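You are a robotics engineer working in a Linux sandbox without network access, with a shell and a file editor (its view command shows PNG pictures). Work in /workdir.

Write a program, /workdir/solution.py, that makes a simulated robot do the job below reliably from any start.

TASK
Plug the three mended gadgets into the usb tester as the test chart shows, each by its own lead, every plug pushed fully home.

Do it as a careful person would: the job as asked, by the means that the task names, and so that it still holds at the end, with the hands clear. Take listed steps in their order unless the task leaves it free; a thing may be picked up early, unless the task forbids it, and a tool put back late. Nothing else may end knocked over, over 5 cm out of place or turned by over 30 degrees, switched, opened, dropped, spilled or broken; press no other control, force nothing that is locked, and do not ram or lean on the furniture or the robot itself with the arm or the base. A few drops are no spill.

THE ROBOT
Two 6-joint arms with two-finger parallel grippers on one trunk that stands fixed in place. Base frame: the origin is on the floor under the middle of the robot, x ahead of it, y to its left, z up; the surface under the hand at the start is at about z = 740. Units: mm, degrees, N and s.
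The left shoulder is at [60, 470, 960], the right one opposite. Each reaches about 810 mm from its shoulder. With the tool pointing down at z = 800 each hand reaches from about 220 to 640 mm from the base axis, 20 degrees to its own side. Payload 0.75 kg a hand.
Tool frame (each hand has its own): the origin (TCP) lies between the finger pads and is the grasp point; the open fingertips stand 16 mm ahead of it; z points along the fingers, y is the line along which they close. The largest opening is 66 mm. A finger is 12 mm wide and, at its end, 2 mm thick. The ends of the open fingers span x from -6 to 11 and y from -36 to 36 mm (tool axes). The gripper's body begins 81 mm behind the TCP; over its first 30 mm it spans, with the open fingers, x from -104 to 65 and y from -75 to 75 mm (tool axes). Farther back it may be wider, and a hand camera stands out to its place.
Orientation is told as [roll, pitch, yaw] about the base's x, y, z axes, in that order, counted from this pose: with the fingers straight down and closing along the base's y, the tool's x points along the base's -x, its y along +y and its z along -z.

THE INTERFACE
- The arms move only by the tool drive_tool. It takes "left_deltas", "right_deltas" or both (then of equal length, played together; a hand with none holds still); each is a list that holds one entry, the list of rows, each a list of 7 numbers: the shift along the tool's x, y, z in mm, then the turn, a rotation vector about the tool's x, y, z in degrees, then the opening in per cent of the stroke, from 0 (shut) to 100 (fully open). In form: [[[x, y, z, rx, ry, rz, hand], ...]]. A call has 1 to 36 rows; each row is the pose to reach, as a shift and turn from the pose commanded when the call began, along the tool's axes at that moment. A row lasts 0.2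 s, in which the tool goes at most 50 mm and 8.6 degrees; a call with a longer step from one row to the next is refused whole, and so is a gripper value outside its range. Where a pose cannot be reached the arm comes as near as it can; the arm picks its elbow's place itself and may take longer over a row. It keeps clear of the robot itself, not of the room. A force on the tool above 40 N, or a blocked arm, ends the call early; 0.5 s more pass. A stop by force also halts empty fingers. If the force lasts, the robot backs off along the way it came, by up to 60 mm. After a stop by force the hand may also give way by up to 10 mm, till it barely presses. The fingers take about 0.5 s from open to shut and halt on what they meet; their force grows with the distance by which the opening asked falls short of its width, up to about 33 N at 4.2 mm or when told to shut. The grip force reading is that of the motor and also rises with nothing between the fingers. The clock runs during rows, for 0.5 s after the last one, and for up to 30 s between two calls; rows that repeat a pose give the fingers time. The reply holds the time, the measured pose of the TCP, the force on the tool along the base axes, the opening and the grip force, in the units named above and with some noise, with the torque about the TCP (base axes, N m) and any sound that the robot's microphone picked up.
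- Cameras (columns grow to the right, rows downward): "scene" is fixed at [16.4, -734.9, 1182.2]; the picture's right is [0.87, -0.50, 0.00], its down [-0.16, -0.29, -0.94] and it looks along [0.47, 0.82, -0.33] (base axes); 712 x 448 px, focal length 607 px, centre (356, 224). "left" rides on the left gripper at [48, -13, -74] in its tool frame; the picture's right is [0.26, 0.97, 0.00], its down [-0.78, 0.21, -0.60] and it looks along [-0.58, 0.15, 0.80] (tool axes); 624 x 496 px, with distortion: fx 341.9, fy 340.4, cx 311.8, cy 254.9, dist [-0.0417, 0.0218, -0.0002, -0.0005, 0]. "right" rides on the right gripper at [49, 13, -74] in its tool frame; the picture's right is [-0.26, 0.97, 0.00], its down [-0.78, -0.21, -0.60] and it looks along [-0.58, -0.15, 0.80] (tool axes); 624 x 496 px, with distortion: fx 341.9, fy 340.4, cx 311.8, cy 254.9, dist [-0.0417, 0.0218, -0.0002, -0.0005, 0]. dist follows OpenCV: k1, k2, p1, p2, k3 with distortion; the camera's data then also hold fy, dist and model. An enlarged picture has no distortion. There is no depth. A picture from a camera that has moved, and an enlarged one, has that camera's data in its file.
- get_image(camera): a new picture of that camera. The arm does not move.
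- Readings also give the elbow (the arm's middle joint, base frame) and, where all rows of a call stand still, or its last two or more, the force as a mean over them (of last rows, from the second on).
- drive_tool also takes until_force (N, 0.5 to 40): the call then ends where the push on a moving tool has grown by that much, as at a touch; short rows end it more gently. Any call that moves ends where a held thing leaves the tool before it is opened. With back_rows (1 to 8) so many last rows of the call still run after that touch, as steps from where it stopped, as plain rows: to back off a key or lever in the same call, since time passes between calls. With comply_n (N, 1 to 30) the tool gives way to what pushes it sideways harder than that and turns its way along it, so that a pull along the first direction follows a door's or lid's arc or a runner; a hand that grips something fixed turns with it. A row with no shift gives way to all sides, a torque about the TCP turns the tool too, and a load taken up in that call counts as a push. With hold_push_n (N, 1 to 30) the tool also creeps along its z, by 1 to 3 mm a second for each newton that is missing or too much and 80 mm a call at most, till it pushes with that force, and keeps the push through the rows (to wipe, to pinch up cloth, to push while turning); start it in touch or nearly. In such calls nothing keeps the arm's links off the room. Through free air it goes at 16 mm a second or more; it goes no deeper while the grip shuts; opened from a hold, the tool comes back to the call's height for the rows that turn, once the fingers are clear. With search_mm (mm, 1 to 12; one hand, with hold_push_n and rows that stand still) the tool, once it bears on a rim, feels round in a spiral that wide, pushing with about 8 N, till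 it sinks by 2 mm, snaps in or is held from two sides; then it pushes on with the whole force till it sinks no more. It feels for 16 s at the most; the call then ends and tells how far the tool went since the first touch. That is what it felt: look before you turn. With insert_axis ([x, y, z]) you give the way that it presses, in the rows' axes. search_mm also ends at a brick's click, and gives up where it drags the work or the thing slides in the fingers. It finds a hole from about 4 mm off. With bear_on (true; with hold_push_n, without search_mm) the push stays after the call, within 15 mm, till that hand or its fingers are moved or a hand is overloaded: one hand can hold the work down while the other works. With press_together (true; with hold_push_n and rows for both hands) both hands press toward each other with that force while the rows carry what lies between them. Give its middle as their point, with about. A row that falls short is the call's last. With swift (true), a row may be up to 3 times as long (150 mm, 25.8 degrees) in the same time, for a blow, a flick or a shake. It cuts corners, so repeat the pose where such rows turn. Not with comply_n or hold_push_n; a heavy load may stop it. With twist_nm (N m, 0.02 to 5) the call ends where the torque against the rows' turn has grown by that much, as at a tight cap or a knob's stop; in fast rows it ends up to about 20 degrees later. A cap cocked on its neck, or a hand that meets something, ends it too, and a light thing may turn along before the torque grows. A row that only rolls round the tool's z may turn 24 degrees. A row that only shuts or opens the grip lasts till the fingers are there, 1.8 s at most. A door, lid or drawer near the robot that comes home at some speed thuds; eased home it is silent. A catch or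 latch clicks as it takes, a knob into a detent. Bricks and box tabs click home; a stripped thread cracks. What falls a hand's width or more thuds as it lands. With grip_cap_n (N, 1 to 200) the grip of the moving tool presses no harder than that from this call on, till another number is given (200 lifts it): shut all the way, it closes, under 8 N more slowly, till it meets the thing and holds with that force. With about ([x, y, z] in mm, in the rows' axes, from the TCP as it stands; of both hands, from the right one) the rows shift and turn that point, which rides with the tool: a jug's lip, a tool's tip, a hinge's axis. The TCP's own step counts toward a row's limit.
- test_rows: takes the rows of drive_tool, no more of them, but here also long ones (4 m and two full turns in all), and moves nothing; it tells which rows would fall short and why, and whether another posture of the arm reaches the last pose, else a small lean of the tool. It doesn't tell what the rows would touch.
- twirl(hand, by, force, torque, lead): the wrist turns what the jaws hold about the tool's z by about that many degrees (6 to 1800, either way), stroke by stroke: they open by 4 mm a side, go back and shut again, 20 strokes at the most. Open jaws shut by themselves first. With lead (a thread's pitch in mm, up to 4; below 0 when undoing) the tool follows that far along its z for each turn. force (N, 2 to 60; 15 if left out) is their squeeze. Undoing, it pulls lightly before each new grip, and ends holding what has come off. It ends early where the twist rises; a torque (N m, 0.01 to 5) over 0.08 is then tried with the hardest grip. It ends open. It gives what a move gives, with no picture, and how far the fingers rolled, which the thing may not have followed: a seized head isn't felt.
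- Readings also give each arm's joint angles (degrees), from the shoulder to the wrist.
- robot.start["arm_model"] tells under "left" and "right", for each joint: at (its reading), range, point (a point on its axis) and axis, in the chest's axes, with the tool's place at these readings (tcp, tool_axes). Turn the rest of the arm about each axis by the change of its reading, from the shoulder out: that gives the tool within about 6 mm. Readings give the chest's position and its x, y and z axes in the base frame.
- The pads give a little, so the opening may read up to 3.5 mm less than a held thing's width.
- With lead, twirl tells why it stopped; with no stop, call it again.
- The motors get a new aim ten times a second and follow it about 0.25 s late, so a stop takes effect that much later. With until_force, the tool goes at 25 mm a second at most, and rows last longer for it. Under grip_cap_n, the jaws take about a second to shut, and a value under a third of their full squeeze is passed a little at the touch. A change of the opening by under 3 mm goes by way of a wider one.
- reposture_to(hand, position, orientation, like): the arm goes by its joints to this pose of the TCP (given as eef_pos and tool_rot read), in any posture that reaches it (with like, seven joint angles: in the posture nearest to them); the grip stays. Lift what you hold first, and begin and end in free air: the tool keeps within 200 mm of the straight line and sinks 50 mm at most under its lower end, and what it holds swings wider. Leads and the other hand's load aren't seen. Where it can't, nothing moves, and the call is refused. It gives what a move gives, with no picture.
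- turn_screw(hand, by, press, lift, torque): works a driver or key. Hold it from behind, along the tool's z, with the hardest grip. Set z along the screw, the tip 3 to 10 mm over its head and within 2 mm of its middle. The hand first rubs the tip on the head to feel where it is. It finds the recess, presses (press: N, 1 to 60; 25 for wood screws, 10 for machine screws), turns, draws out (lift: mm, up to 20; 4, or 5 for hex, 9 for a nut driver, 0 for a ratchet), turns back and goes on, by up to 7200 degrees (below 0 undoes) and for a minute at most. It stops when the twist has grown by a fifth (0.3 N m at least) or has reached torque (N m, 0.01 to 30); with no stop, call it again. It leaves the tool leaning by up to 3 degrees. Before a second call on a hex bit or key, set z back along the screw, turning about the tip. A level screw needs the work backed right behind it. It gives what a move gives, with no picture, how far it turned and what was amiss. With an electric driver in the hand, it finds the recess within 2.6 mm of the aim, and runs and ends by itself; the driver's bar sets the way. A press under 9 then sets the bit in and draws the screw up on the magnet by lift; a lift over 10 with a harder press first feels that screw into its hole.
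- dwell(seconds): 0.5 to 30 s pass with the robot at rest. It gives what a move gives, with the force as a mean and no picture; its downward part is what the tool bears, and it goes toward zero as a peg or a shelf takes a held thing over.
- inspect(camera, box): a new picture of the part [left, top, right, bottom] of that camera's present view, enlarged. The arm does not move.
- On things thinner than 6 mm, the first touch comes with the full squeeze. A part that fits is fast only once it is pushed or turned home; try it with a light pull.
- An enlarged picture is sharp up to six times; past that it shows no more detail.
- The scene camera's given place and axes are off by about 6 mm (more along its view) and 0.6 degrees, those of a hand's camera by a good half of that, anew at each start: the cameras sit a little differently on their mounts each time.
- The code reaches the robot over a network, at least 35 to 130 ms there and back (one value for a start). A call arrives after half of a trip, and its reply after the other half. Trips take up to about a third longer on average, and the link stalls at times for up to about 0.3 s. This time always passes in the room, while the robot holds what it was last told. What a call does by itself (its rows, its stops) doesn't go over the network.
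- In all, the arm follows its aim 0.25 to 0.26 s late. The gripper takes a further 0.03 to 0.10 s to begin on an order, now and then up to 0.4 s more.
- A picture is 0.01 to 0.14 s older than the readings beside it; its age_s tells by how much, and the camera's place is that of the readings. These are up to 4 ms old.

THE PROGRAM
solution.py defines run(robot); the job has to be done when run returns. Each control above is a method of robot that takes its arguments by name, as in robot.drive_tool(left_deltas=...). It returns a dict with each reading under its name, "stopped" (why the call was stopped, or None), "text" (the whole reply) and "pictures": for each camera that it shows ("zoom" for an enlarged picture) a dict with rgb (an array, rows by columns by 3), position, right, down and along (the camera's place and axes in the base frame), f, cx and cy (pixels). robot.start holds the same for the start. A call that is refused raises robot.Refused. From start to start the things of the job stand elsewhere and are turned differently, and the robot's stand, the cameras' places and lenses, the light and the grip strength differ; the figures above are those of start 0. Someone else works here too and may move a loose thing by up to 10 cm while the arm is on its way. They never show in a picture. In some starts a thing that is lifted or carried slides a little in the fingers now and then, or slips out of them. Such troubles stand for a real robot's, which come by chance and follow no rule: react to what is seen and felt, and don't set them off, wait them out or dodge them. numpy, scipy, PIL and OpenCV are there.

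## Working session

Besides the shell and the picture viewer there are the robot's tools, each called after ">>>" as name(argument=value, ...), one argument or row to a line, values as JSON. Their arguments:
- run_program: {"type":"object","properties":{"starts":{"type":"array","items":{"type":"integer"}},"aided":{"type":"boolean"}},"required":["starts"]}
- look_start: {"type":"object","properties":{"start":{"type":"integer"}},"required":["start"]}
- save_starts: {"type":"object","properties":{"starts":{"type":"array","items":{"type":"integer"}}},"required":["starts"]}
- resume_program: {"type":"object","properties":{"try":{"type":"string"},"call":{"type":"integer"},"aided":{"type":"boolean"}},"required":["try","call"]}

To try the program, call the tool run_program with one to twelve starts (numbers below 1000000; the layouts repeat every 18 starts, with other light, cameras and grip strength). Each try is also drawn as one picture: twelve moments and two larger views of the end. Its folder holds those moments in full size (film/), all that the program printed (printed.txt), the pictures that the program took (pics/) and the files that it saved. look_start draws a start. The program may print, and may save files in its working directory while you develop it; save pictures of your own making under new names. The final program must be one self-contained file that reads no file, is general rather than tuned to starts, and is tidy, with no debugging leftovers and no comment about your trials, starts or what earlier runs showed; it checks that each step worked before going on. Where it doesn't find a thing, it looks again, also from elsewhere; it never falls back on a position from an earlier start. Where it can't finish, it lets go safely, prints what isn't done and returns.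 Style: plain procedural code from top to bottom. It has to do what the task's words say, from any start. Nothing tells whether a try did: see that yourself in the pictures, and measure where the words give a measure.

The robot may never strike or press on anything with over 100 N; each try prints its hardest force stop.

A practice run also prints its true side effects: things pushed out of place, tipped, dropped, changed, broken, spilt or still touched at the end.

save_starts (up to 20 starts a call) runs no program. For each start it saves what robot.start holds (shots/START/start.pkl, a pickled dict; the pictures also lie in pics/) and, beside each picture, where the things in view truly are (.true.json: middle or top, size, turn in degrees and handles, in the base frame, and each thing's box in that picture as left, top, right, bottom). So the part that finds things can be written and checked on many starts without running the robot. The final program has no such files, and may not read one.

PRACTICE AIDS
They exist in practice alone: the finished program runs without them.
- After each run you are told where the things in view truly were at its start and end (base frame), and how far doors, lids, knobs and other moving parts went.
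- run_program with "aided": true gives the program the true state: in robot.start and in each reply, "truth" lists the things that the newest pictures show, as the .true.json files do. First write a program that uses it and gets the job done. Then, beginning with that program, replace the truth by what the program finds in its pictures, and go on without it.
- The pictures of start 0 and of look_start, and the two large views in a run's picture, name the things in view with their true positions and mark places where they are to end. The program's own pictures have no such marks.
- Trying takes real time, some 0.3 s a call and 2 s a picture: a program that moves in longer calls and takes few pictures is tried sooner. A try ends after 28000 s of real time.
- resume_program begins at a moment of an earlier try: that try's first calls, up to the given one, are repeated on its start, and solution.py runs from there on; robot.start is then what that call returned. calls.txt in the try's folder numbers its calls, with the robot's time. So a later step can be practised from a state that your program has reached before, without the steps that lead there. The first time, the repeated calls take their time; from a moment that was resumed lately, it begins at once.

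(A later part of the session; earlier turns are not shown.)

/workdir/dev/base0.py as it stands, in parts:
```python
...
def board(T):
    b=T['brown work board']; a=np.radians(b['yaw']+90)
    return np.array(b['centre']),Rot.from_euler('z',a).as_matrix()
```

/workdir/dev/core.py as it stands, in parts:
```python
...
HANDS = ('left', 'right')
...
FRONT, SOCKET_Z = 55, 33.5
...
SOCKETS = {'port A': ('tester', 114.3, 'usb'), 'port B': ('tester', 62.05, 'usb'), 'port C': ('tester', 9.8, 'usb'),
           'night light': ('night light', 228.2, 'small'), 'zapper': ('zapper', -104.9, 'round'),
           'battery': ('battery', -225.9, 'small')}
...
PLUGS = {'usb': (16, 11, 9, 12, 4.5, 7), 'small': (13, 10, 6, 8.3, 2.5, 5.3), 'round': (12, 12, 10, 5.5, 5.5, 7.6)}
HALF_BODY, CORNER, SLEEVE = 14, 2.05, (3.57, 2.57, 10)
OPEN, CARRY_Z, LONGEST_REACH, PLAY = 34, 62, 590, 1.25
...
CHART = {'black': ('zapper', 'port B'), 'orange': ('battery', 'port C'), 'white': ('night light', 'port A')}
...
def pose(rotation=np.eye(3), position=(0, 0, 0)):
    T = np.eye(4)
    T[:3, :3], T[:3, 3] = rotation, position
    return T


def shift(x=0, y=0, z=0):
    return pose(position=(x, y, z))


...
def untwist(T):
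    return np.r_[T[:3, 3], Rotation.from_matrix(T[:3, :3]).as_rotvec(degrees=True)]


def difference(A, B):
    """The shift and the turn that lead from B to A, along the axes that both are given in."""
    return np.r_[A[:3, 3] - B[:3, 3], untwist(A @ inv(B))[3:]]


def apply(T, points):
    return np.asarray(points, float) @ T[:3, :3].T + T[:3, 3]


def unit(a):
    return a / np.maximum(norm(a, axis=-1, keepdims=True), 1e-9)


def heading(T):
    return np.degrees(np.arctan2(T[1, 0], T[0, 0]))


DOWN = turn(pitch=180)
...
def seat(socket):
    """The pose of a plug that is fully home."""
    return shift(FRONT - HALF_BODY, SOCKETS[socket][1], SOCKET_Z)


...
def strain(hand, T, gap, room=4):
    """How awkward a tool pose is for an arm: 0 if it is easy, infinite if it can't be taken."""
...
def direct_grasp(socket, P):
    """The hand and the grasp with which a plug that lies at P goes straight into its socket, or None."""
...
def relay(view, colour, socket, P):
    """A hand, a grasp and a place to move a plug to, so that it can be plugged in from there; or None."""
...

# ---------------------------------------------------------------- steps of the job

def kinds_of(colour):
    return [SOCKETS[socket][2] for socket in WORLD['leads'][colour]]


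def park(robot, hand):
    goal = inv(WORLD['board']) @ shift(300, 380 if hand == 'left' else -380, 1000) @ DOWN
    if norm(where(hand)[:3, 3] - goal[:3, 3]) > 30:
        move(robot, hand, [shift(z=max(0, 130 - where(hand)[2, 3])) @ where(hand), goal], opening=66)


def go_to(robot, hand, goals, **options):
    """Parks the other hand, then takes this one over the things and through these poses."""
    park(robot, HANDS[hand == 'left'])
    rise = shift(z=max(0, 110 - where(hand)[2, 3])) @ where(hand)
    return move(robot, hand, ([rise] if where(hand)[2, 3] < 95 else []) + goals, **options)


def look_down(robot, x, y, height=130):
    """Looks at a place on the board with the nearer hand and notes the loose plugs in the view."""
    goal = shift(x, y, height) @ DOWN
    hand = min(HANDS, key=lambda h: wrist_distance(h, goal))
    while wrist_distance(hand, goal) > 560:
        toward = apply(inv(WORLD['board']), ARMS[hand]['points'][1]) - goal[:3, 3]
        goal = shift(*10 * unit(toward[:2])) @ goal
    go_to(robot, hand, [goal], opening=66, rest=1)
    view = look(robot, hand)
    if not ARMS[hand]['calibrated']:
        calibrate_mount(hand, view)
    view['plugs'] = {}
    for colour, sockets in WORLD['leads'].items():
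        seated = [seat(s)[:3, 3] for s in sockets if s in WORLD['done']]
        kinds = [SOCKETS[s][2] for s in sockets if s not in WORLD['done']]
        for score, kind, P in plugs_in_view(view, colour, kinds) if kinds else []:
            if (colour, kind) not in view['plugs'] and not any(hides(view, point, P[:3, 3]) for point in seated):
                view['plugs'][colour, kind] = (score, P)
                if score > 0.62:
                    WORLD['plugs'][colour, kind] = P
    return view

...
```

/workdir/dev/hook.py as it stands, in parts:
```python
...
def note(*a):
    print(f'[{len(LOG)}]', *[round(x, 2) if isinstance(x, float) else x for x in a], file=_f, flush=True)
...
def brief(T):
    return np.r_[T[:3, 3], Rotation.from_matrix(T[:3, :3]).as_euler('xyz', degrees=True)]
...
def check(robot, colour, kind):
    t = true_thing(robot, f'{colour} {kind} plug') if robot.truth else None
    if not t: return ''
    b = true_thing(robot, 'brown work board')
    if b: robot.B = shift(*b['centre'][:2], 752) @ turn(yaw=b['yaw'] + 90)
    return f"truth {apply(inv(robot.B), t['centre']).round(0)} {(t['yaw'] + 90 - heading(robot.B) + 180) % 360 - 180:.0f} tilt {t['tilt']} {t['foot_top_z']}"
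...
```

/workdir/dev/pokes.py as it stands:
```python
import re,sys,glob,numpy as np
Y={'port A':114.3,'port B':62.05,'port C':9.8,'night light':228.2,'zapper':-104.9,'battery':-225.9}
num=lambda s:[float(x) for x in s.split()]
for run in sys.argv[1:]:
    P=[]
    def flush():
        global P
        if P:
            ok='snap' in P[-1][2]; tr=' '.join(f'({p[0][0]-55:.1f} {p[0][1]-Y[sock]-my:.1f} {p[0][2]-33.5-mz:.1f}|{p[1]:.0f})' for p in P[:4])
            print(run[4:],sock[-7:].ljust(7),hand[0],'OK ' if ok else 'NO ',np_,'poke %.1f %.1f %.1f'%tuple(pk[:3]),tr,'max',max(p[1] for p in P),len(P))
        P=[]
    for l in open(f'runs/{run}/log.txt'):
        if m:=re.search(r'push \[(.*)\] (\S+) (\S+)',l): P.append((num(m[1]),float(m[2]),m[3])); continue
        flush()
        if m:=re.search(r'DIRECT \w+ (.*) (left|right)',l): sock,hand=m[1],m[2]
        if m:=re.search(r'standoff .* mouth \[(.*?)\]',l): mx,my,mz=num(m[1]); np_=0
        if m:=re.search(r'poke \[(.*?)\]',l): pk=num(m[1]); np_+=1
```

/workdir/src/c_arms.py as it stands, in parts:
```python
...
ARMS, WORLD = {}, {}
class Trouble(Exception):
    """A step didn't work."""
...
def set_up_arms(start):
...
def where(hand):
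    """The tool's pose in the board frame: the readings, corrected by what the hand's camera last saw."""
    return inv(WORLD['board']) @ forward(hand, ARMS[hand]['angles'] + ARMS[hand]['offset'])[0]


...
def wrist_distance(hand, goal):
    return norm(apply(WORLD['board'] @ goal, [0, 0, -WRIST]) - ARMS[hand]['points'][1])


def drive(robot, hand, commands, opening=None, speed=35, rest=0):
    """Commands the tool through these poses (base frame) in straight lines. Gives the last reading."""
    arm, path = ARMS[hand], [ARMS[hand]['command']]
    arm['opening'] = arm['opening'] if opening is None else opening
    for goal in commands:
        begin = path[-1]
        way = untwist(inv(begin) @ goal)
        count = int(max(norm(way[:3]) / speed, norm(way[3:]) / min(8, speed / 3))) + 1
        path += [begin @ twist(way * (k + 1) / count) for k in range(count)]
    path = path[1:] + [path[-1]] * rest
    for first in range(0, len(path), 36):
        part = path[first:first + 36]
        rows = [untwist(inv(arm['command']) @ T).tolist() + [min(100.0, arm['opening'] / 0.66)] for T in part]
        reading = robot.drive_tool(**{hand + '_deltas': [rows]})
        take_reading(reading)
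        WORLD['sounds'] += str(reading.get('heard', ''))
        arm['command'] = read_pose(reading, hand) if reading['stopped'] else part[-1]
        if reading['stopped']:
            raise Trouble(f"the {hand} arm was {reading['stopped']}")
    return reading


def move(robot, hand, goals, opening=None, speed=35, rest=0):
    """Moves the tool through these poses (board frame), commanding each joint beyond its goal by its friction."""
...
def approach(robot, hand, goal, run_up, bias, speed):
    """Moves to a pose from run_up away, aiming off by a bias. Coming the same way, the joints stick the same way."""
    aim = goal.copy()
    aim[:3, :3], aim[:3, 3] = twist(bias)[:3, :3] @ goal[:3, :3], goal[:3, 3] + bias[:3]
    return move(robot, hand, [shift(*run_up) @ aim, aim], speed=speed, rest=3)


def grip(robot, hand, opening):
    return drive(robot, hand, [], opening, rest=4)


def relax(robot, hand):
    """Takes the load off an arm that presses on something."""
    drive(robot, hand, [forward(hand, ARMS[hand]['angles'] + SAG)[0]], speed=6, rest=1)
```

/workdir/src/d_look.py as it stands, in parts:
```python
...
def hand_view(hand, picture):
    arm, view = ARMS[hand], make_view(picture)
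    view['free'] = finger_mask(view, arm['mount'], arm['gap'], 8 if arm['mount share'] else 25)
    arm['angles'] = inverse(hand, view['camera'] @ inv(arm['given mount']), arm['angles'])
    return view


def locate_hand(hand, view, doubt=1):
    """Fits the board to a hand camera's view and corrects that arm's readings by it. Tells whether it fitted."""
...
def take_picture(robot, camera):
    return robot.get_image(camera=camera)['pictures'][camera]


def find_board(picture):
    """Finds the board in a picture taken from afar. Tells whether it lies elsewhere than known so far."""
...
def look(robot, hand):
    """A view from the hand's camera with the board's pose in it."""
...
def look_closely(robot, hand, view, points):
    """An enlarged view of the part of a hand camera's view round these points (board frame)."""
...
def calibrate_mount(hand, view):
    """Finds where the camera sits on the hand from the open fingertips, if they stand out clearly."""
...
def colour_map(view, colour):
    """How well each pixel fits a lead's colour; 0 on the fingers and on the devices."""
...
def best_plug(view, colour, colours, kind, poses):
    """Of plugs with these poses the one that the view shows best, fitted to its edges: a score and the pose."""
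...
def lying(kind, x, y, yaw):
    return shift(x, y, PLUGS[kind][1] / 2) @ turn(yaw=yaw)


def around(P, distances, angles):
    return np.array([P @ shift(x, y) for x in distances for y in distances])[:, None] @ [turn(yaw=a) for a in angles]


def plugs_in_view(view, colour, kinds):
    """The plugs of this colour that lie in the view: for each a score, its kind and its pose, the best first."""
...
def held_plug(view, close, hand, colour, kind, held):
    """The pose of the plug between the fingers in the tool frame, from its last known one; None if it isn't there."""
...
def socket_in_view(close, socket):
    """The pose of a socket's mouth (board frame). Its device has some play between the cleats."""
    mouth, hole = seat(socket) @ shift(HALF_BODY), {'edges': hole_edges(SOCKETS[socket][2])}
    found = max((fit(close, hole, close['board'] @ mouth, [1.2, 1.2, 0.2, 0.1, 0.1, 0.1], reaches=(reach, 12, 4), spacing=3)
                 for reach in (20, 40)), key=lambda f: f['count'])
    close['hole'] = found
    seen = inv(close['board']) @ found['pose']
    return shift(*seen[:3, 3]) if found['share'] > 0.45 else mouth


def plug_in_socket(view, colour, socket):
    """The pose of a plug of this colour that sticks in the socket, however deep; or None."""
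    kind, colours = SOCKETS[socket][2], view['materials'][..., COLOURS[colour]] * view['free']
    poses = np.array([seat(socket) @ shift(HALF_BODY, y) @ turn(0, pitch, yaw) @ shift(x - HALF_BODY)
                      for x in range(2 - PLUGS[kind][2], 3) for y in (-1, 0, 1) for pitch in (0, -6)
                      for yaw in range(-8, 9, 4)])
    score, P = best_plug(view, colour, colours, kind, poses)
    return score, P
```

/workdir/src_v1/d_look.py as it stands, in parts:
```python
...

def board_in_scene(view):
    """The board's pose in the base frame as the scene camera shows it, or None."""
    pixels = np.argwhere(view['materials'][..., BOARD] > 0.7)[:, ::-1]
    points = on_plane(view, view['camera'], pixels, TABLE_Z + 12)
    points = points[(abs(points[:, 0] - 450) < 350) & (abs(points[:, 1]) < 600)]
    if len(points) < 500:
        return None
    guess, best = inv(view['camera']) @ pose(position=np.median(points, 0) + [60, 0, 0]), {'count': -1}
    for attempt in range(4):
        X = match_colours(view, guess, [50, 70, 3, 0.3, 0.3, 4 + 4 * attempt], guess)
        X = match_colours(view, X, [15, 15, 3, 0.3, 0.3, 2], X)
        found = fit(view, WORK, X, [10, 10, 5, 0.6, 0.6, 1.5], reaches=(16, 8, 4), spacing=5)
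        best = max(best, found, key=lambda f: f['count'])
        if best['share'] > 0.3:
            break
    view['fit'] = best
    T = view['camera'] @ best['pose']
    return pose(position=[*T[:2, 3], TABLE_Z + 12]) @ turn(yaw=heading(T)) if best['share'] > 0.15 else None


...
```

```bash
cd /workdir && python3 - <<'E'
def sub(p,a,b):
    s=open(p).read(); assert s.count(a)==1,(p,a,s.count(a)); open(p,'w').write(s.replace(a,b))
p='src/d_look.py'
sub(p,"    return score, P\n","    note('  in socket', socket, float(score), P is not None and untwist(inv(seat(socket)) @ P))  #DEV\n    return P if score > 0.45 else None\n")
sub(p,'''"""The pose of a socket's mouth (board frame). Its device has some play between the cleats."""''','''"""The pose of an empty socket's mouth (board frame), or None. Its device has some play between the cleats."""''')
sub(p,"""    seen = inv(close['board']) @ found['pose']
    return shift(*seen[:3, 3]) if found['share'] > 0.45 else mouth""","""    return shift(*(inv(close['board']) @ found['pose'])[:3, 3]) if found['share'] > 0.6 else None""")
open('src/f_job.py','w').write('''

# ---------------------------------------------------------------- steps of the job

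def parking(hand):
    return shift(300, 380 if hand == 'left' else -380, 1000) @ DOWN


def park(robot, hand):
    goal = inv(WORLD['board']) @ parking(hand)
    if norm(where(hand)[:3, 3] - goal[:3, 3]) > 30:
        move(robot, hand, [shift(z=max(0, 130 - where(hand)[2, 3])) @ where(hand), goal], opening=66)


def go_to(robot, hand, goals, **options):
    """Parks the other hand, then takes this one over the things and through these poses."""
    park(robot, HANDS[hand == 'left'])
    rise = shift(z=max(0, 110 - where(hand)[2, 3])) @ where(hand)
    return move(robot, hand, ([rise] if where(hand)[2, 3] < 95 else []) + goals, **options)


def look_down(robot, x, y, height=130):
    """Looks at a place on the board with the nearer hand and notes the loose plugs in the view."""
    goal = shift(x, y, height) @ DOWN
    hand = min(HANDS, key=lambda h: wrist_distance(h, goal))
    while wrist_distance(hand, goal) > 560:
        toward = apply(inv(WORLD['board']), ARMS[hand]['points'][1]) - goal[:3, 3]
        goal = shift(*10 * unit(toward[:2])) @ goal
    go_to(robot, hand, [goal], opening=66, rest=1)
    view = look(robot, hand)
    if ARMS[hand]['mount share'] < 0.8:
        calibrate_mount(hand, view)
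        note('  mount', hand, view['fingers']['share'], ARMS[hand]['mount'][:3, 3] - ARMS[hand]['given mount'][:3, 3])  #DEV
    view['plugs'] = {}
    for colour, sockets in CHART.items():
        seated = [seat(s)[:3, 3] for s in sockets if s in WORLD['done']]
        kinds = [SOCKETS[s][2] for s in sockets if s not in WORLD['done']]
        for score, kind, P in plugs_in_view(view, colour, kinds) if kinds else []:
            note('  saw', colour, kind, float(score), brief(P), check(robot, colour, kind))  #DEV
            if (colour, kind) not in view['plugs'] and not any(hides(view, point, P[:3, 3]) for point in seated):
                view['plugs'][colour, kind] = (score, P)
                if score > 0.62:
                    WORLD['plugs'][colour, kind] = P
    return view


def hides(view, front, back):
    eye = inv(view['board'])[:3, 3]
    return norm(np.cross(unit(back - eye), front - eye)) < 18


def survey(robot):
    """Finds the board, with the hands' cameras if the scene camera doesn't show it, and the plugs on it."""
    if not find_board(robot.start['pictures']['scene']) \\
            and not any(find_board(take_picture(robot, camera)) for camera in ('scene', *HANDS)):
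        for hand in HANDS:
            drive(robot, hand, [parking(hand)], rest=2)
        if not any(find_board(take_picture(robot, camera)) for camera in ('scene', *HANDS)):
            raise Trouble("the work board isn't to be seen")
    for hand in HANDS:
        locate_hand(hand, hand_view(hand, take_picture(robot, hand)))
    for y in (150, -150):
        try:
            look_down(robot, -90, y, 150)
        except Trouble as trouble:
            print(trouble)


def find_plug(robot, colour, kind):
    """Looks for a loose plug, first where it was last seen, then all over the board. Gives the view and its pose."""
    spots = [(x, y) for x in (-50, -125, 15) for y in (170, -170, 0)]
    if (colour, kind) in WORLD['plugs']:
        last = WORLD['plugs'][colour, kind][:2, 3]
        spots = [last] + sorted(spots, key=lambda spot: norm(spot - last))
    best = (0, None, None)
    for count, spot in enumerate(spots):
        view = look_down(robot, *spot)
        if (colour, kind) in view['plugs']:
            best = max(best, (*view['plugs'][colour, kind], view), key=lambda option: option[0])
        if best[0] > 0.62 - 0.03 * count:
            WORLD['plugs'][colour, kind] = best[1]
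            return best[2], best[1]
    raise Trouble(f"the {colour} {kind} plug isn't to be seen")


def check_hold(hand, kind):
    if not -2.8 < ARMS[hand]['gap'] - PLUGS[kind][0] < 0.8:
        raise Trouble(f"the {hand} hand doesn't hold the plug")


def see_held(robot, hand, colour, kind, held, also=()):
    """Looks closely at the held plug and at further points. Gives the plug's pose in the tool frame and the view."""
    check_hold(hand, kind)
    view = look(robot, hand)
    close = look_closely(robot, hand, view, [*apply(where(hand) @ held, [(-25, 0, -3), (23, 0, 3)]), *also])
    seen = held_plug(view, close, hand, colour, kind, held)
    note('  held', ARMS[hand]['gap'], round(close['held']['share'], 2), 'slip', brief(inv(held) @ ARMS[hand]['mount'] @ close['held']['pose']))  #DEV
    if seen is None:
        raise Trouble(f"the {colour} {kind} plug doesn't sit right in the fingers")
    return seen, close


def lower_onto(robot, hand, goal, bias):
    """Lowers the open fingers to a grasp, again and again till they are where they should be. Gives what is left."""
    for _ in range(5):
        approach(robot, hand, goal, (0, 0, 14), bias, 5)
        miss = difference(where(hand), goal)
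        note('  down', miss)  #DEV
        if abs(miss[2]) < 1.2 and norm(miss[:2]) < 2.2:
            break
        bias = np.clip(bias - 0.7 * miss, -9, 9)
    return miss


def pick_up(robot, hand, colour, kind, P, G):
    """Grips a plug that lies at P, higher up if the fingers catch a lead beside it. Gives its pose in the tool frame."""
    go_to(robot, hand, [shift(z=90) @ P @ G, shift(z=50) @ P @ G], opening=OPEN)
    move(robot, hand, [shift(z=22) @ P @ G], speed=10, rest=2)
    bias = 0.5 * difference(shift(z=22) @ P @ G, where(hand))
    for higher in (0, 4):
        view = look(robot, hand)
        poses = around(P, range(-6, 7, 2), range(-12, 13, 4)).reshape(-1, 4, 4)
        score, P = best_plug(view, colour, colour_map(view, colour), kind, poses)
        note('  close', float(score), P is not None and brief(P), check(robot, colour, kind), 'bias', bias)  #DEV
        if score < 0.4:
            raise Trouble(f"the {colour} {kind} plug doesn't lie where it was seen")
        miss = lower_onto(robot, hand, shift(z=higher) @ lying(kind, *P[:2, 3], heading(P)) @ G, bias)
        grip(robot, hand, 0)
        if higher or ARMS[hand]['gap'] < PLUGS[kind][0] + 0.8:
            break
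        note('  WIDE', ARMS[hand]['gap'])  #DEV
        grip(robot, hand, OPEN)
        move(robot, hand, [shift(z=22) @ P @ G], speed=10, rest=2)
    held = inv(G) @ shift((G @ inv(where(hand)) @ P)[0, 3], 0, -miss[2] - higher)
    held = see_held(robot, hand, colour, kind, held)[0]
    note('  gripped', brief(G @ held))  #DEV
    return held


def carry(robot, hand, kind, held, goals):
    """Lifts the held plug and takes it over the other leads through these poses of the plug."""
    now = where(hand) @ held
    over = [shift(min(0, -30 - T[0, 3]), 0, CARRY_Z - T[2, 3]) @ T for T in (now @ shift(-8), goals[0])]
    move(robot, hand, [T @ inv(held) for T in over + goals], speed=20)
    check_hold(hand, kind)
    look(robot, hand)


def let_go(robot, hand):
    grip(robot, hand, ARMS[hand]['gap'] + 13)
    move(robot, hand, [where(hand) @ shift(z=-12), shift(-10, 0, 45) @ where(hand)], speed=12)


def put_down(robot, hand, kind, held, Q):
    carry(robot, hand, kind, held, [shift(z=25) @ Q])
    move(robot, hand, [Q @ inv(held)], speed=5, rest=2)
    let_go(robot, hand)


def push_force(reading, hand):
    return -np.dot(reading.get(hand + '_mean force', reading[hand + '_contact_force']), WORLD['board'][:3, 0])


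def push_home(robot, hand, kind, tip, friction):
    """Pushes step by step till the plug snaps in, slides off or won't go on. Tells whether it snapped."""
    begin, snapped = (where(hand) @ tip)[:3, 3], False
    for _ in range(16):
        check_hold(hand, kind)
        reading = drive(robot, hand, [shift(*2.5 * WORLD['board'][:3, 0]) @ ARMS[hand]['command']], speed=1.3, rest=2)
        at, snapped = (where(hand) @ tip)[:3, 3], 'snap' in str(reading.get('heard'))
        depth, aside = at[0] - FRONT - PLAY, norm(at[1:] - begin[1:])
        note('  push', at, round(push_force(reading, hand) - friction, 1), reading.get('heard'))  #DEV
        if snapped or push_force(reading, hand) - friction > np.clip(9 + 3 * depth, 9, 20) \\
                or depth > PLUGS[kind][2] + 6 or aside > 3 + max(depth, 0):
            break
    relax(robot, hand)
    return snapped


def plug_in(robot, hand, colour, socket, held):
    """Aims the held plug at its socket by the hand's camera, feels for the mouth and pushes the plug home.

    A push makes the tip slide down and toward the other arm, so it's aimed a little above and beside the mouth.
    """
    kind = SOCKETS[socket][2]
    length, side = PLUGS[kind][2], 1 if hand == 'left' else -1
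    mouth, to_tip, bias = seat(socket) @ shift(HALF_BODY), shift(HALF_BODY + length), np.zeros(6)
    carry(robot, hand, kind, held, [seat(socket) @ shift(-length - 34)])
    for beside, above in ((0.5, 0.4), (0.8, 0.4), (0.5, 1.1), (0.5, -0.3), (-0.1, 0.4)):
        for _ in range(3):
            before = shift(-15) @ mouth @ inv(held @ to_tip)
            approach(robot, hand, before, (-15, 0, 0), bias, 3)
            miss = difference(where(hand), before)
            bias -= miss
            if norm(miss[1:3]) < 2:
                break
        held, close = see_held(robot, hand, colour, kind, held, apply(mouth, [(0, 0, 4)]))
        seen, tip = socket_in_view(close, socket), held @ to_tip
        mouth = mouth if seen is None else seen
        note('  standoff', socket, 'mouth', mouth[:3, 3] - seat(socket)[:3, 3] - [14, 0, 0], round(close['hole']['share'], 2), 'bias', bias, 'tip', brief(inv(mouth) @ where(hand) @ tip))  #DEV
        if np.isinf(strain(hand, seat(socket) @ inv(held), PLUGS[kind][0], room=0.5)):
            raise Trouble(f'the {colour} {kind} plug has slid too far in the fingers')
        aim = shift(0, side * beside, above) @ mouth
        for _ in range(6):
            reading = approach(robot, hand, shift(3) @ aim @ inv(tip), (-16, 0, 0), bias, 3)
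            check_hold(hand, kind)
            look(robot, hand)
            miss = difference(where(hand) @ tip, aim)
            note('  poke', difference(where(hand) @ tip, mouth), round(push_force(reading, hand), 1))  #DEV
            if miss[0] > 3.5 or abs(miss[1:3]).max() < 0.7:
                break
            bias[1:] -= 0.7 * miss[1:]
        if 'snap' in str(reading.get('heard')) or push_home(robot, hand, kind, tip, push_force(reading, hand)):
            return let_go(robot, hand)
        if (where(hand) @ tip)[0, 3] > FRONT + length and look_into(robot, hand, colour, socket, held):
            raise Trouble(f"the {colour} {kind} plug is in its socket but hasn't snapped")
    raise Trouble(f"the {colour} {kind} plug doesn't go into its socket")


def look_into(robot, hand, colour, socket, held):
    """Whether the held plug is seen to be deep in its socket. If so, lets go of it: a pull would drag the device."""
    held = see_held(robot, hand, colour, SOCKETS[socket][2], held)[0]
    miss = difference(where(hand) @ held, seat(socket))
    note('  DEEP', miss)  #DEV
    if norm(miss[:3]) > 3:
        return False
    let_go(robot, hand)
    return True


def check_socket(robot, colour, socket):
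    """Looks at a socket, which isn't done if it's empty or its plug stands out. Gives that plug's pose, or None."""
    hand, G = direct_grasp(socket, seat(socket))
    above = shift(-10, 0, 45) @ seat(socket) @ G
    if norm(difference(where(hand), above)) > 20:
        go_to(robot, hand, [shift(z=35) @ above, above], opening=OPEN, rest=1)
    view = look(robot, hand)
    P = plug_in_socket(view, colour, socket)
    if P is None and socket in WORLD['done']:
        close = look_closely(robot, hand, view, apply(seat(socket), [(HALF_BODY, 0, 0)]))
        if socket_in_view(close, socket) is not None:
            WORLD['done'].discard(socket)
    elif P is not None and P[0, 3] < seat(socket)[0, 3] - 3.5:
        WORLD['done'].discard(socket)
    return P


def press_home(robot, socket, P):
    """Grips a plug that sticks in its socket and pushes it on, till it snaps in or bears on the device's front."""
    kind, (hand, G) = SOCKETS[socket][2], direct_grasp(socket, seat(socket))
    grip(robot, hand, OPEN)
    lower_onto(robot, hand, shift(*P[:3, 3]) @ G, np.zeros(6))
    friction = push_force(grip(robot, hand, 0), hand)
    held = inv(where(hand)) @ shift(*P[:3, 3])
    snapped = push_home(robot, hand, kind, held @ shift(HALF_BODY + PLUGS[kind][2]), friction + 4)
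    flush = (where(hand) @ held)[0, 3] > seat(socket)[0, 3]
    let_go(robot, hand)
    if not snapped and not flush:
        raise Trouble("the plug doesn't go fully home")


def free_hands(robot):
    """After a trouble: lays down what a hand still holds, well clear of the devices, and opens it."""
    for hand in HANDS:
        if ARMS[hand]['opening'] == 0:
            tool = where(hand)
            if ARMS[hand]['gap'] > 3 and tool[2, 3] > 28:
                back = shift(min(0, -50 - tool[0, 3])) @ tool
                move(robot, hand, [back, shift(z=21 - tool[2, 3]) @ back], speed=10, rest=2)
            let_go(robot, hand)


def fetch(robot, colour, socket):
    """Takes a loose plug to its socket, by way of a better place on the board if no hand can do it in one go."""
    kind = SOCKETS[socket][2]
    for _ in range(3):
        view, P = find_plug(robot, colour, kind)
        P = lying(kind, *P[:2, 3], heading(P))
        direct = direct_grasp(socket, P)
        if direct:
            hand, G = direct
            note('DIRECT', colour, socket, hand, brief(G @ DOWN)[4], wrist_distance(hand, P @ G), wrist_distance(hand, seat(socket) @ G))  #DEV
            held = pick_up(robot, hand, colour, kind, P, G)
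            WORLD['tried'].add(socket)
            return plug_in(robot, hand, colour, socket, held)
        plan = relay(view, colour, socket, P)
        if not plan:
            break
        hand, G, Q = plan
        note('RELAY', colour, socket, hand, brief(G @ DOWN), brief(Q))  #DEV
        put_down(robot, hand, kind, pick_up(robot, hand, colour, kind, P, G), Q)
        WORLD['plugs'][colour, kind] = Q
    raise Trouble(f'no hand gets the {colour} {kind} plug to its socket')


def connect(robot, colour, socket):
    """Gets a lead's plug home in a socket, beginning anew after each trouble."""
    for _ in range(5):
        if socket in WORLD['done']:
            return
        try:
            free_hands(robot)
            sticking = check_socket(robot, colour, socket) if socket in WORLD['tried'] else None
            if sticking is None:
                fetch(robot, colour, socket)
            else:
                press_home(robot, socket, sticking)
            WORLD['done'].add(socket)
            WORLD['plugs'][colour, SOCKETS[socket][2]] = seat(socket)
            check_socket(robot, colour, socket)
            note('DONE', colour, socket, socket in WORLD['done'], robot.last['t'])  #DEV
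        except Trouble as trouble:
            print(f'{colour} lead to {socket}: {trouble}')
            note('TROUBLE', trouble)  #DEV


def connect_all(robot):
    """Connects the leads as the chart shows, looks at all the sockets once more and mends what has come loose."""
    ends = [(colour, socket) for colour, sockets in CHART.items() for socket in sockets]
    for _ in range(3):
        for colour, socket in ends:
            connect(robot, colour, socket)
        for colour, socket in sorted(ends, key=lambda end: -SOCKETS[end[1]][1]):
            try:
                free_hands(robot)
                check_socket(robot, colour, socket)
            except Trouble as trouble:
                print(f'checking {socket}: {trouble}')
        if len(WORLD['done']) == len(ends):
            return


def clear_hands(robot):
    free_hands(robot)
    for hand in HANDS:
        park(robot, hand)


def run(robot):
    set_up_arms(robot.start)
    WORLD.update(plugs={}, tried=set(), done=set())
    try:
        survey(robot)
        connect_all(robot)
    except (Trouble, robot.Refused) as trouble:
        print(trouble)
    for _ in range(3 if 'board' in WORLD else 0):
        try:
            clear_hands(robot)
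        except (Trouble, robot.Refused) as trouble:
            print(trouble)
    missing = [f'{colour} lead to {s}' for colour, sockets in CHART.items() for s in sockets if s not in WORLD['done']]
    print('Not done: ' + ', '.join(missing) if missing else 'All six plugs are home.')
''')
sub('src/c_arms.py',"        WORLD['sounds'] += str(reading.get('heard', ''))\n","")
E
./build.sh dev/hook.py; sed -i 's/board_in_scene/board_from_afar/g' dev/u6.py dev/u7.py dev/u8.py; cat dev/u6.py dev/u7.py dev/u8.py; python3 -m pyflakes dev/core.py 2>&1 | head
```

```text
from dbg import *
ims=[]
for i in range(18):
    st=pickle.load(open(f'shots/{i}/start.pkl','rb'))
    B=truth_board(json.load(open(f'shots/{i}/pics/000_scene.true.json'))['things'])
    v=make_view(st['pictures']['scene']); t=time.time(); T=board_from_afar(v); f=v['fit']
    print(i,None if T is None else difference(T,B)[[0,1,5]],difference(v['camera']@f['pose'],B),round(f['share'],2),round(f['count']),round(time.time()-t,1))
    ims.append(show(v,f))
pickle.dump(ims,open('/tmp/ims.pkl','wb'))
from dbg import *
TR={'white':[('small',-135,215,90),('usb',-135,-176,-90)],'orange':[('usb',-85,202,90),('small',-85,-221,-90)],'black':[('usb',-35,206,90),('round',-35,-187,-90)]}
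for i in map(int,sys.argv[1:]):
    st=pickle.load(open(f'shots/{i}/start.pkl','rb')); set_up_arms(st)
    WORLD['board']=board_from_afar(make_view(st['pictures']['scene']))
    for h in HANDS:
        t=time.time(); v=hand_view(h,st['pictures'][h]); ok=locate_hand(h,v); f=v['fit']; t1=time.time()-t
        o=[]
        if ok:
          for c in TR:
            for s,k,P in plugs_in_view(v,c,[x[0] for x in TR[c]]):
                m=min(TR[c],key=lambda x:norm(P[:2,3]-x[1:3])); e=norm(P[:2,3]-m[1:3]); a=(heading(P)-m[3]+180)%360-180
                o.append(f'{c[0]}{k[0]}{s:.2f}'+('' if e<4 and abs(a)<10 and k==m[0] else f'!{P[0,3]:.0f},{P[1,3]:.0f},{heading(P):.0f}'))
        print(i,h[0],round(f['share'],2),round(f['count']),ARMS[h]['offset'].round(0),round(t1,1),round(time.time()-t,1),*o)
from dbg import *
J=[('port B',-35,206,90),('zapper',-35,-187,-90),('port C',-85,133,90),('battery',-85,-221,-90),('port A',-130,-90,-90),('night light',-135,215,90)]
for i in range(18):
    st=pickle.load(open(f'shots/{i}/start.pkl','rb')); set_up_arms(st)
    WORLD['board']=truth_board(json.load(open(f'shots/{i}/pics/000_scene.true.json'))['things']); o=[]; t=time.time()
    for s,x,y,yaw in J:
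        P=lying(SOCKETS[s][2],x,y,yaw); d=direct_grasp(s,P)
        if d: h,G=d; q=angles_for(h,seat(s)@G,ARMS[h]['zero']); o.append(f"{h[0]} p{np.degrees(np.arccos(-G[2,2])):.0f} {wrist_distance(h,P@G):.0f}/{wrist_distance(h,seat(s)@G):.0f} j5 {q[4]:.0f}".ljust(21))
        else:
            WORLD['plugs']={}; v={'board':shift(z=100),'free':np.zeros((9,9),np.float32),'materials':np.zeros((9,9,7),np.float32),'centre':np.zeros(2),'f':1}
            r=relay(v,'white',s,P); o.append(('RELAY '+(r[0][0]+str(r[2][:2,3].astype(int))+f'{heading(r[2]):.0f}' if r else 'none')).ljust(21))
    print(i,*o,round(time.time()-t,1))
python3.13: No module named pyflakes
```

```bash
cd /workdir && (python3 dev/u6.py > /tmp/u6.txt 2>&1 &) ; python3 dev/u7.py 0 1 2 3 4 5 6 7 8 9 10 11 12 13 14 15 16 17 | cut -c1-170; cat /tmp/u6.txt | cut -c1-120
```

```text
0 l 0.52 199 [ 1. -1.  3. -3. -3.  0.] 2.6 3.2 ws0.91 ou0.78 bu0.82
0 r 0.56 229 [ 1.  0.  0.  1. -1.  1.] 2.6 3.2 wu0.80 os0.65!-87,-209,-88 br0.80
1 l 0.45 187 [ 2. -2.  1.  1. -3.  4.] 2.4 2.6
1 r 0.59 188 [ 1.  0. -1. -1.  0. -1.] 2.0 2.8 os0.88 br0.81 br0.57!29,1,-106
2 l 0.51 215 [ 0.  2. -3.  1.  2. -1.] 2.7 3.0 ws0.91 ou0.79
2 r 0.51 201 [-2. -1.  1.  2. -1.  1.] 2.2 2.3
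3 l 0.59 279 [-3. -1.  1.  4.  0. -4.] 2.0 2.4 ws0.91 ou0.82 bu0.77
3 r 0.55 222 [ 0.  2. -1. -2.  1.  1.] 1.6 1.7 wu0.91
4 l 0.57 197 [ 0.  3. -6. -1.  4. -0.] 1.6 2.0 ou0.87 bu0.79
4 r 0.54 130 [-0. -1.  0. -3.  1. -5.] 1.3 1.6 wu0.81 os0.82
5 l 0.58 217 [ 2.  0. -0. -1. -1.  6.] 2.4 3.2 ws0.90 ou0.82 bu0.83
5 r 0.6 179 [-1. -2.  1.  0.  2. -6.] 2.0 2.4 os0.89 br0.83
6 l 0.57 267 [ 1. -0.  1. -2. -3.  3.] 2.6 3.2 ws0.90 ou0.86 bu0.81
6 r 0.51 135 [ 1.  1. -2. -2. -2. -2.] 1.6 1.9 os0.49!-86,-222,89 br0.78
7 l 0.52 214 [-1. -1.  2.  4. -1.  3.] 1.9 2.3 ws0.90 ou0.77
7 r 0.43 130 [-1. -1.  0.  2.  0.  2.] 1.2 1.6 os0.89 br0.77
8 l 0.36 168 [-1. -1.  0.  2. -1. -1.] 5.3 5.8 ws0.88 ou0.85 bu0.70
8 r 0.51 210 [-1.  1. -1.  1. -0.  1.] 1.6 2.0 wu0.62 os0.89 br0.78
9 l 0.55 238 [ 0. -4.  7. -1. -4.  1.] 1.7 2.1 ws0.91 ou0.83 bu0.84
9 r 0.5 110 [ 1.  1.  1. -3. -2. -0.] 1.1 1.4 br0.55!-36,-185,90
10 l 0.58 194 [-0. -0.  1.  3.  0. -2.] 1.6 2.0 ws0.88 ou0.84
10 r 0.51 204 [ 1. -0.  2. -2. -0.  0.] 2.3 2.8 wu0.87 os0.83 br0.82
11 l 0.39 165 [ 1. -2.  2.  2. -1.  4.] 6.0 6.7 ws0.89 ou0.76 bu0.60!-36,206,-86
11 r 0.56 228 [ 1. -2.  3.  1. -2.  1.] 1.8 2.0 wu0.90
12 l 0.52 214 [-1. -3.  3.  4. -2. -0.] 1.8 2.6 ws0.91 ou0.77 bu0.78
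12 r 0.52 191 [ 1.  1. -1. -0.  1. -2.] 1.5 1.6
13 l 0.64 235 [ 1.  2. -2. -4.  3.  2.] 1.8 2.2 ws0.91 ou0.81 bu0.83
13 r 0.55 235 [-1. -1.  2.  4. -3. -2.] 1.4 1.8 wu0.68 os0.90 br0.81
14 l 0.52 214 [ 1.  2. -3. -4. -0. -1.] 1.4 1.7 ws0.90 ou0.78
14 r 0.49 161 [-1. -1. -0.  2.  0. -1.] 1.3 1.7 wu0.83 os0.83
15 l 0.59 250 [-0. -1.  2.  1.  0. -3.] 1.7 2.2 ws0.89 ou0.79 bu0.83
15 r 0.59 179 [ 2.  0.  0. -2. -0.  0.] 1.4 1.7 os0.91 br0.85
16 l 0.59 252 [ 2. -2.  3.  0. -3.  2.] 2.3 2.8 ws0.90 ou0.82 bu0.85
16 r 0.49 190 [ 1.  0. -0. -0.  1.  3.] 1.7 2.0 wu0.86 os0.47!-84,-201,77
17 l 0.6 225 [-0.  0. -0. -5.  0. -2.] 2.2 3.0 ws0.89 ou0.83 bu0.80
17 r 0.4 164 [ 2.  4. -5. -5.  0.  5.] 4.5 4.8 wu0.89
0 [-1.    8.31  0.23] [ -1.     8.31 -10.81  -0.07   0.34   0.23] 0.37 259 1.6
1 [1.67 1.45 0.78] [ 1.67  1.45 -7.21  0.09  0.09  0.78] 0.39 273 1.0
2 [ 4.25 -7.49  0.24] [ 4.25 -7.49 -0.89 -0.5   0.57  0.24] 0.25 185 4.0
3 [9.09 0.79 0.34] [  9.09   0.79 -10.27   0.21  -0.02   0.34] 0.35 251 1.4
4 [  6.12 -11.8   -0.34] [  6.12 -11.8    1.39  -0.01  -0.24  -0.34] 0.37 245 1.5
5 [-4.57 -8.71 -0.36] [-4.57 -8.71  2.97  0.28 -0.12 -0.36] 0.41 284 1.4
6 [12.61  3.39  0.73] [12.61  3.39 -5.92  0.11  0.04  0.73] 0.43 347 1.5
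7 [-4.14 -3.91 -0.22] [-4.14 -3.91 -2.62  0.28  0.53 -0.22] 0.38 248 1.4
8 [14.41 -0.09 -0.1 ] [14.41 -0.09  2.2  -0.44 -0.62 -0.1 ] 0.39 278 1.6
9 [-2.54  7.4   0.27] [-2.54  7.4  -0.85  0.03  0.08  0.27] 0.34 226 1.1
10 [-3.13 -7.39 -0.8 ] [-3.13 -7.39  2.06 -0.26  0.21 -0.8 ] 0.31 207 1.2
11 [-5.69  1.27  0.78] [ -5.69   1.27 -12.95   0.01   0.2    0.78] 0.4 270 1.4
12 [2.44 6.79 0.07] [ 2.44  6.79 -6.33 -0.16 -0.    0.07] 0.29 193 3.6
13 [ 3.16 -4.99  0.26] [ 3.16 -4.99 -7.15  0.03  0.12  0.26] 0.36 246 0.8
14 [11.57 -6.95 -0.36] [11.57 -6.95 -1.76 -0.07 -0.16 -0.36] 0.41 284 1.0
15 [-4.    3.11  0.11] [-4.    3.11  1.66 -0.41  0.12  0.11] 0.31 222 1.0
16 [-1.   -0.87  0.43] [-1.   -0.87  5.19  0.38 -0.38  0.43] 0.38 257 0.8
17 [15.05 11.38 -0.23] [ 15.05  11.38 -13.18   0.39  -0.21  -0.23] 0.42 296 0.9
```

>>> run_program(
  starts=[3,6],
  aided=true,
)

```text
start 3: the program ran to its end; ended at 892 s after 358 calls; force stops 1, the hardest at 40 N; side effects: none; picture: runs/010_start3/film.png
truly, at the start (base frame, mm): white lead middle [314.0, -31.0, 754.0]; white small plug middle [317.0, 165.0, 757.0], turned -1.0 degrees; white usb plug middle [311.0, -227.0, 757.0], turned 179.0 degrees; orange lead middle [363.0, -61.0, 754.0]; orange usb plug middle [366.0, 150.0, 757.0], turned -1.0 degrees; orange small plug middle [361.0, -271.0, 757.0], turned 179.0 degrees; black lead middle [413.0, -42.0, 754.0]; black usb plug middle [417.0, 155.0, 757.0], turned -1.0 degrees; black round plug middle [411.0, -239.0, 758.0], turned 179.0 degrees; wooden night light middle [542.0, 174.0, 806.0], turned -91.0 degrees; usb tester middle [544.0, 8.0, 787.0], turned -91.0 degrees; brown work board middle [449.0, -52.0, 752.0], turned -91.0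 degrees; pocket bug zapper middle [542.0, -159.0, 804.0], turned -91.0 degrees; green football shirt middle [502.0, 367.0, 776.0]; blue battery pack middle [540.0, -280.0, 778.0], turned -91.0 degrees; white wash tub middle [500.0, 365.0, 775.0], turned -90.0 degrees
truly, at the end (base frame, mm): white lead middle [393.0, 125.0, 769.0]; white small plug middle [494.0, 174.0, 786.0], turned -91.0 degrees; white usb plug middle [493.0, 59.0, 786.0], turned -91.0 degrees; orange lead middle [396.0, -151.0, 767.0]; orange usb plug middle [492.0, -44.0, 786.0], turned -91.0 degrees; orange small plug middle [486.0, -279.0, 785.0], turned -92.0 degrees; black lead middle [397.0, -73.0, 767.0]; black usb plug middle [493.0, 7.0, 786.0], turned -91.0 degrees; black round plug middle [489.0, -159.0, 786.0], turned -90.0 degrees; folded blue shirt middle [391.0, -475.0, 771.0], turned -89.0 degrees; folded blue shirt middle [390.0, -483.0, 750.0], turned -91.0 degrees; green football shirt middle [502.0, 367.0, 776.0]; white wash tub middle [500.0, 365.0, 775.0], turned -90.0 degrees; blue battery pack middle [543.0, -281.0, 778.0], turned -91.0 degrees; wooden night light middle [545.0, 173.0, 806.0], turned -91.0 degrees; pocket bug zapper middle [545.0, -160.0, 804.0], turned -91.0 degrees
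checking port B: the left camera doesn't make out the board
checking port C: the right camera doesn't make out the board
white lead to port A: the plug doesn't go fully home
white lead to port A: the plug doesn't go fully home
white lead to port A: the plug doesn't go fully home
white lead to port A: the left arm was stopped in row 3 (left hand): the force on the tool passed its limit at 40 N (the readings are from after the stop); the commanded pose is now the measured one
checking port C: the right camera doesn't make out the board
All six plugs are home.

start 6: the program ran to its end; ended at 551 s after 232 calls; force stops 0; side effects: none; picture: runs/010_start6/film.png
truly, at the start (base frame, mm): white lead middle [293.0, -38.0, 754.0]; white small plug middle [289.0, 158.0, 757.0], turned 1.0 degrees; white usb plug middle [298.0, -234.0, 757.0], turned -179.0 degrees; orange lead middle [343.0, -67.0, 754.0]; orange usb plug middle [339.0, 145.0, 757.0], turned 1.0 degrees; orange small plug middle [349.0, -277.0, 757.0], turned -179.0 degrees; black lead middle [393.0, -45.0, 754.0]; black usb plug middle [389.0, 151.0, 757.0], turned 1.0 degrees; black round plug middle [398.0, -242.0, 758.0], turned -179.0 degrees; blue battery pack middle [529.0, -278.0, 778.0], turned -89.0 degrees; usb tester middle [522.0, 10.0, 787.0], turned -89.0 degrees; pocket bug zapper middle [526.0, -157.0, 804.0], turned -89.0 degrees; brown work board middle [429.0, -54.0, 752.0], turned -89.0 degrees; wooden night light middle [513.0, 176.0, 806.0], turned -89.0 degrees; folded blue shirt middle [391.0, -475.0, 771.0], turned -89.0 degrees; folded blue shirt middle [390.0, -483.0, 750.0], turned -91.0 degrees
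truly, at the end (base frame, mm): white lead middle [364.0, 121.0, 768.0]; white small plug middle [464.0, 175.0, 785.0], turned -91.0 degrees; white usb plug middle [468.0, 59.0, 785.0], turned -88.0 degrees; orange lead middle [378.0, -161.0, 767.0]; orange usb plug middle [471.0, -44.0, 786.0], turned -88.0 degrees; orange small plug middle [475.0, -280.0, 786.0], turned -89.0 degrees; black lead middle [378.0, -69.0, 768.0]; black usb plug middle [470.0, 8.0, 786.0], turned -89.0 degrees; black round plug middle [474.0, -158.0, 786.0], turned -89.0 degrees; folded blue shirt middle [391.0, -475.0, 771.0], turned -89.0 degrees; folded blue shirt middle [390.0, -483.0, 750.0], turned -91.0 degrees; green football shirt middle [502.0, 367.0, 776.0]; white wash tub middle [500.0, 365.0, 775.0], turned -90.0 degrees; blue battery pack middle [531.0, -279.0, 778.0], turned -89.0 degrees; wooden night light middle [515.0, 175.0, 806.0], turned -88.0 degrees; pocket bug zapper middle [528.0, -157.0, 804.0], turned -89.0 degrees
All six plugs are home.
```

```bash
cd /workdir; python3 dev/pokes.py 010_start3 010_start6 | cut -c1-130; grep -n -E "in socket|FAILED|TROUBLE|DONE|DEEP|WIDE|MISS|TEXT|mount" runs/010_start3/log.txt | cut -c1-150;  grep -E "in socket|FAILED" runs/010_start6/log.txt | cut -c1-150
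```

```text
start3 zapper  r OK  2 poke 2.0 -0.4 0.2 (2.6 -0.0 -0.4|2) (3.3 0.1 -0.4|4) (5.0 0.1 -0.1|6) (5.7 0.1 -0.4|8) max 7.8 5
start3 port B  l OK  2 poke 1.5 0.8 0.1 (1.1 -0.3 -0.8|1) (1.7 -0.7 -0.7|5) (2.4 -0.9 -0.9|7) (3.8 -0.5 -1.0|9) max 10.0 7
start3 battery r OK  6 poke -0.1 0.1 -0.8 (-0.2 0.0 -1.7|2) (1.1 0.6 -2.0|5) (1.8 0.8 -2.0|8) (4.5 0.8 -2.0|6) max 8.1 4
start3 port C  r OK  2 poke 0.9 -0.4 0.0 (2.2 0.3 -0.4|2) (2.5 0.5 -0.4|5) (3.3 0.3 -0.5|7) (4.5 0.3 -0.4|9) max 11.1 7
start3 t light l OK  2 poke 0.5 0.9 0.3 (0.5 0.1 -0.7|3) (1.6 -0.6 -0.5|4) (2.0 -0.7 -0.7|7) (5.9 -0.4 -0.7|8) max 7.7 4
start3 port A  l OK  2 poke 0.6 0.3 0.6 (1.2 -1.2 -0.4|3) (1.9 -0.9 -0.5|6) (2.6 -0.9 -0.5|8) (3.5 -0.9 -0.8|9) max 11.2 6
start3 port A  l NO  2 poke 0.6 0.3 0.6 (3.4 -0.7 -0.2|1) (3.5 -0.9 -0.3|3) (3.7 -1.0 -0.4|6) (4.0 -1.2 -0.5|10) max 20.3 8
start3 port A  l NO  2 poke 0.6 0.3 0.6 (6.0 -0.9 -0.1|1) (6.0 -0.8 -0.2|4) (6.4 -0.8 -0.2|8) (6.8 -0.7 -0.5|13) max 21.4 7
start3 port A  l NO  2 poke 0.6 0.3 0.6 (6.2 -0.9 -0.2|1) (6.4 -0.8 -0.2|4) (6.6 -0.8 -0.3|7) (6.7 -0.9 -0.3|11) max 21.0 7
start3 port A  l NO  2 poke 0.6 0.3 0.6 (6.6 -0.6 -0.3|0) (6.9 -0.9 -0.3|1) (7.0 -1.2 -0.2|4) (7.4 -1.4 -0.3|9) max 18.5 7
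start3 port A  l OK  2 poke 0.8 0.1 0.7 (-0.1 -0.3 -0.2|3) (0.9 -0.6 -0.3|6) (1.8 -0.7 -0.2|7) (3.5 -1.0 -0.4|7) max 10.7 6
start6 zapper  r OK  1 poke 1.7 -0.2 0.0 (1.8 0.3 0.2|1) (3.2 0.3 0.1|4) (4.9 0.5 0.1|6) (5.0 0.6 -0.0|7) max 9.6 6
start6 port B  l OK  3 poke 0.9 1.2 0.3 (1.4 0.1 0.2|1) (1.9 -0.4 0.1|3) (2.1 -0.8 -0.1|5) (2.6 -1.0 -0.1|8) max 11.3 8
start6 battery r OK  2 poke 0.2 -0.3 0.6 (1.3 -0.1 0.6|-0) (4.2 0.1 0.5|0) max 0.2 2
start6 port C  r OK  2 poke 0.2 0.0 0.4 (1.1 0.8 0.2|1) (1.6 1.1 0.1|4) (2.2 1.1 0.0|6) (3.7 1.0 -0.0|8) max 9.7 6
start6 t light l OK  2 poke 0.6 0.1 0.4 (0.7 -0.6 0.4|2) (1.2 -0.9 0.2|3) (2.0 -1.3 0.4|7) (4.6 -1.2 0.0|7) max 7.4 4
start6 port A  l OK  6 poke -0.3 0.5 -0.5 (0.4 0.1 -0.7|2) (1.3 -0.6 -0.7|4) (2.0 -0.7 -0.8|6) (2.8 -1.2 -0.7|8) max 10.7 7
2:[5]   mount left 0.89773166 [-1.9   4.51 -2.36]
7:[8]   mount right 0.9627487 [-1.01  1.62  1.96]
35:[35]   in socket zapper 0.56 [-0.47  0.41 -0.1   0.06  0.31  0.64]
36:[35] DONE black zapper True 70.2
62:[65]   in socket port B 0.62 [ 0.78 -1.12  0.06 -0.14 -0.42 -0.33]
63:[65] DONE black port B True 126.2
94:[101]   in socket battery 0.85 [-1.72  0.84  0.09  0.03 -0.28 -0.71]
95:[101] DONE orange battery True 204.8
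122:[132]   in socket port C 0.85 [ 0.32  0.12  0.14  0.17 -0.21 -0.24]
123:[132] DONE orange port C True 282.6
147:[160]   in socket night light 0.89 [ 0.19 -0.9   0.   -0.1  -0.05  0.19]
148:[160] DONE white night light True 343.9
189:[210]   in socket port A 0.77 [-1.94 -1.71  0.03 -0.07 -0.21 -0.24]
190:[210] DONE white port A True 471.0
192:[212]   in socket night light 0.9 [-0.39 -1.04  0.    0.01 -0.24  0.08]
194:[214]   in socket port A 0.74 [-4.53 -1.55 -1.87 -0.28 -6.07 -1.62]
195:[216]   LOOK FAILED left 0.2792255
196:[217]   LOOK FAILED left 0.2684203
197:[221]   LOOK FAILED right 0.24415906
198:[222]   LOOK FAILED right 0.23002003
200:[225]   in socket zapper 0.54 [-1.43  0.2  -0.06  0.03 -0.08  0.84]
202:[227]   in socket battery 0.86 [-0.67  0.93  0.07  0.18  0.12 -1.11]
204:[230]   in socket port A 0.74 [-5.66 -1.67 -0.03  0.01  0.38  0.52]
215:[245] TROUBLE the plug doesn't go fully home
217:[246]   in socket port A 0.78 [-3.02 -1.83  0.02  0.16 -0.18  0.31]
227:[260] TROUBLE the plug doesn't go fully home
229:[261]   in socket port A 0.78 [-2.73 -1.75  0.01  0.15 -0.11  0.11]
241:[277] TROUBLE the plug doesn't go fully home
243:[278]   in socket port A 0.77 [-2.54 -1.67  0.    0.2  -0.15 -0.05]
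254:[291] TEXT stopped in row 3 (left hand): the force on the tool passed its limit at 40 N (the readings are from after the stop); the commanded pose
255:[291] TROUBLE the left arm was stopped in row 3 (left hand): the force on the tool passed its limit at 40 N (the readings are from after the stop)
256:[292] TEXT None pop
258:[296]   in socket port A 0.0 False
298:[342]   in socket port A 0.81 [-3.33 -1.41  0.01 -0.01 -0.09 -0.49]
299:[342] DONE white port A True 823.9
301:[344]   in socket night light 0.89 [-0.4  -0.8  -0.02 -0.04 -0.13 -0.01]
303:[346]   in socket port A 0.82 [-3.24 -1.43  0.04  0.17 -0.03 -0.41]
305:[348]   in socket port B 0.64 [-0.87 -1.09 -0.01 -0.01  0.03 -1.81]
306:[351]   LOOK FAILED right 0.26549733
307:[352]   LOOK FAILED right 0.24912609
309:[355]   in socket zapper 0.54 [ 0.84 -0.21 -1.44  0.14 -6.06  1.14]
311:[357]   in socket battery 0.85 [-0.69  1.09  0.08  0.21 -0.01 -1.64]
[36]   in socket zapper 0.69 [ 0.4   0.59 -0.13 -0.02  0.28  0.35]
[69]   in socket port B 0.5 [ 2.53 -0.78 -1.08 -0.02 -6.19 -1.27]
[104]   in socket battery 0.84 [ 0.22 -0.04  0.14  0.32 -0.09  0.2 ]
[136]   in socket port C 0.87 [ 0.06 -0.07  0.18  0.33 -0.36 -0.  ]
[164]   in socket night light 0.9 [-0.96 -1.22  0.07 -0.11 -0.41  0.67]
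[218]   in socket port A 0.88 [-1.02 -1.45  0.25 -0.22 -0.55  0.38]
[220]   in socket night light 0.89 [ 0.22 -0.01 -1.48 -0.48 -5.28 -3.2 ]
[222]   in socket port A 0.87 [-0.99 -1.57  0.26 -0.3  -0.51  0.23]
[224]   in socket port B 0.62 [ 1.98 -0.43 -1.11 -0.04 -6.22 -1.34]
[227]   in socket port C 0.86 [ 0.03 -0.44  0.15  0.32 -0.12  0.46]
[229]   in socket zapper 0.67 [ 1.62  0.05 -1.48 -0.47 -5.57  0.46]
[231]   in socket battery 0.85 [ 0.2  -0.1   0.11  0.22 -0.1   0.19]
```

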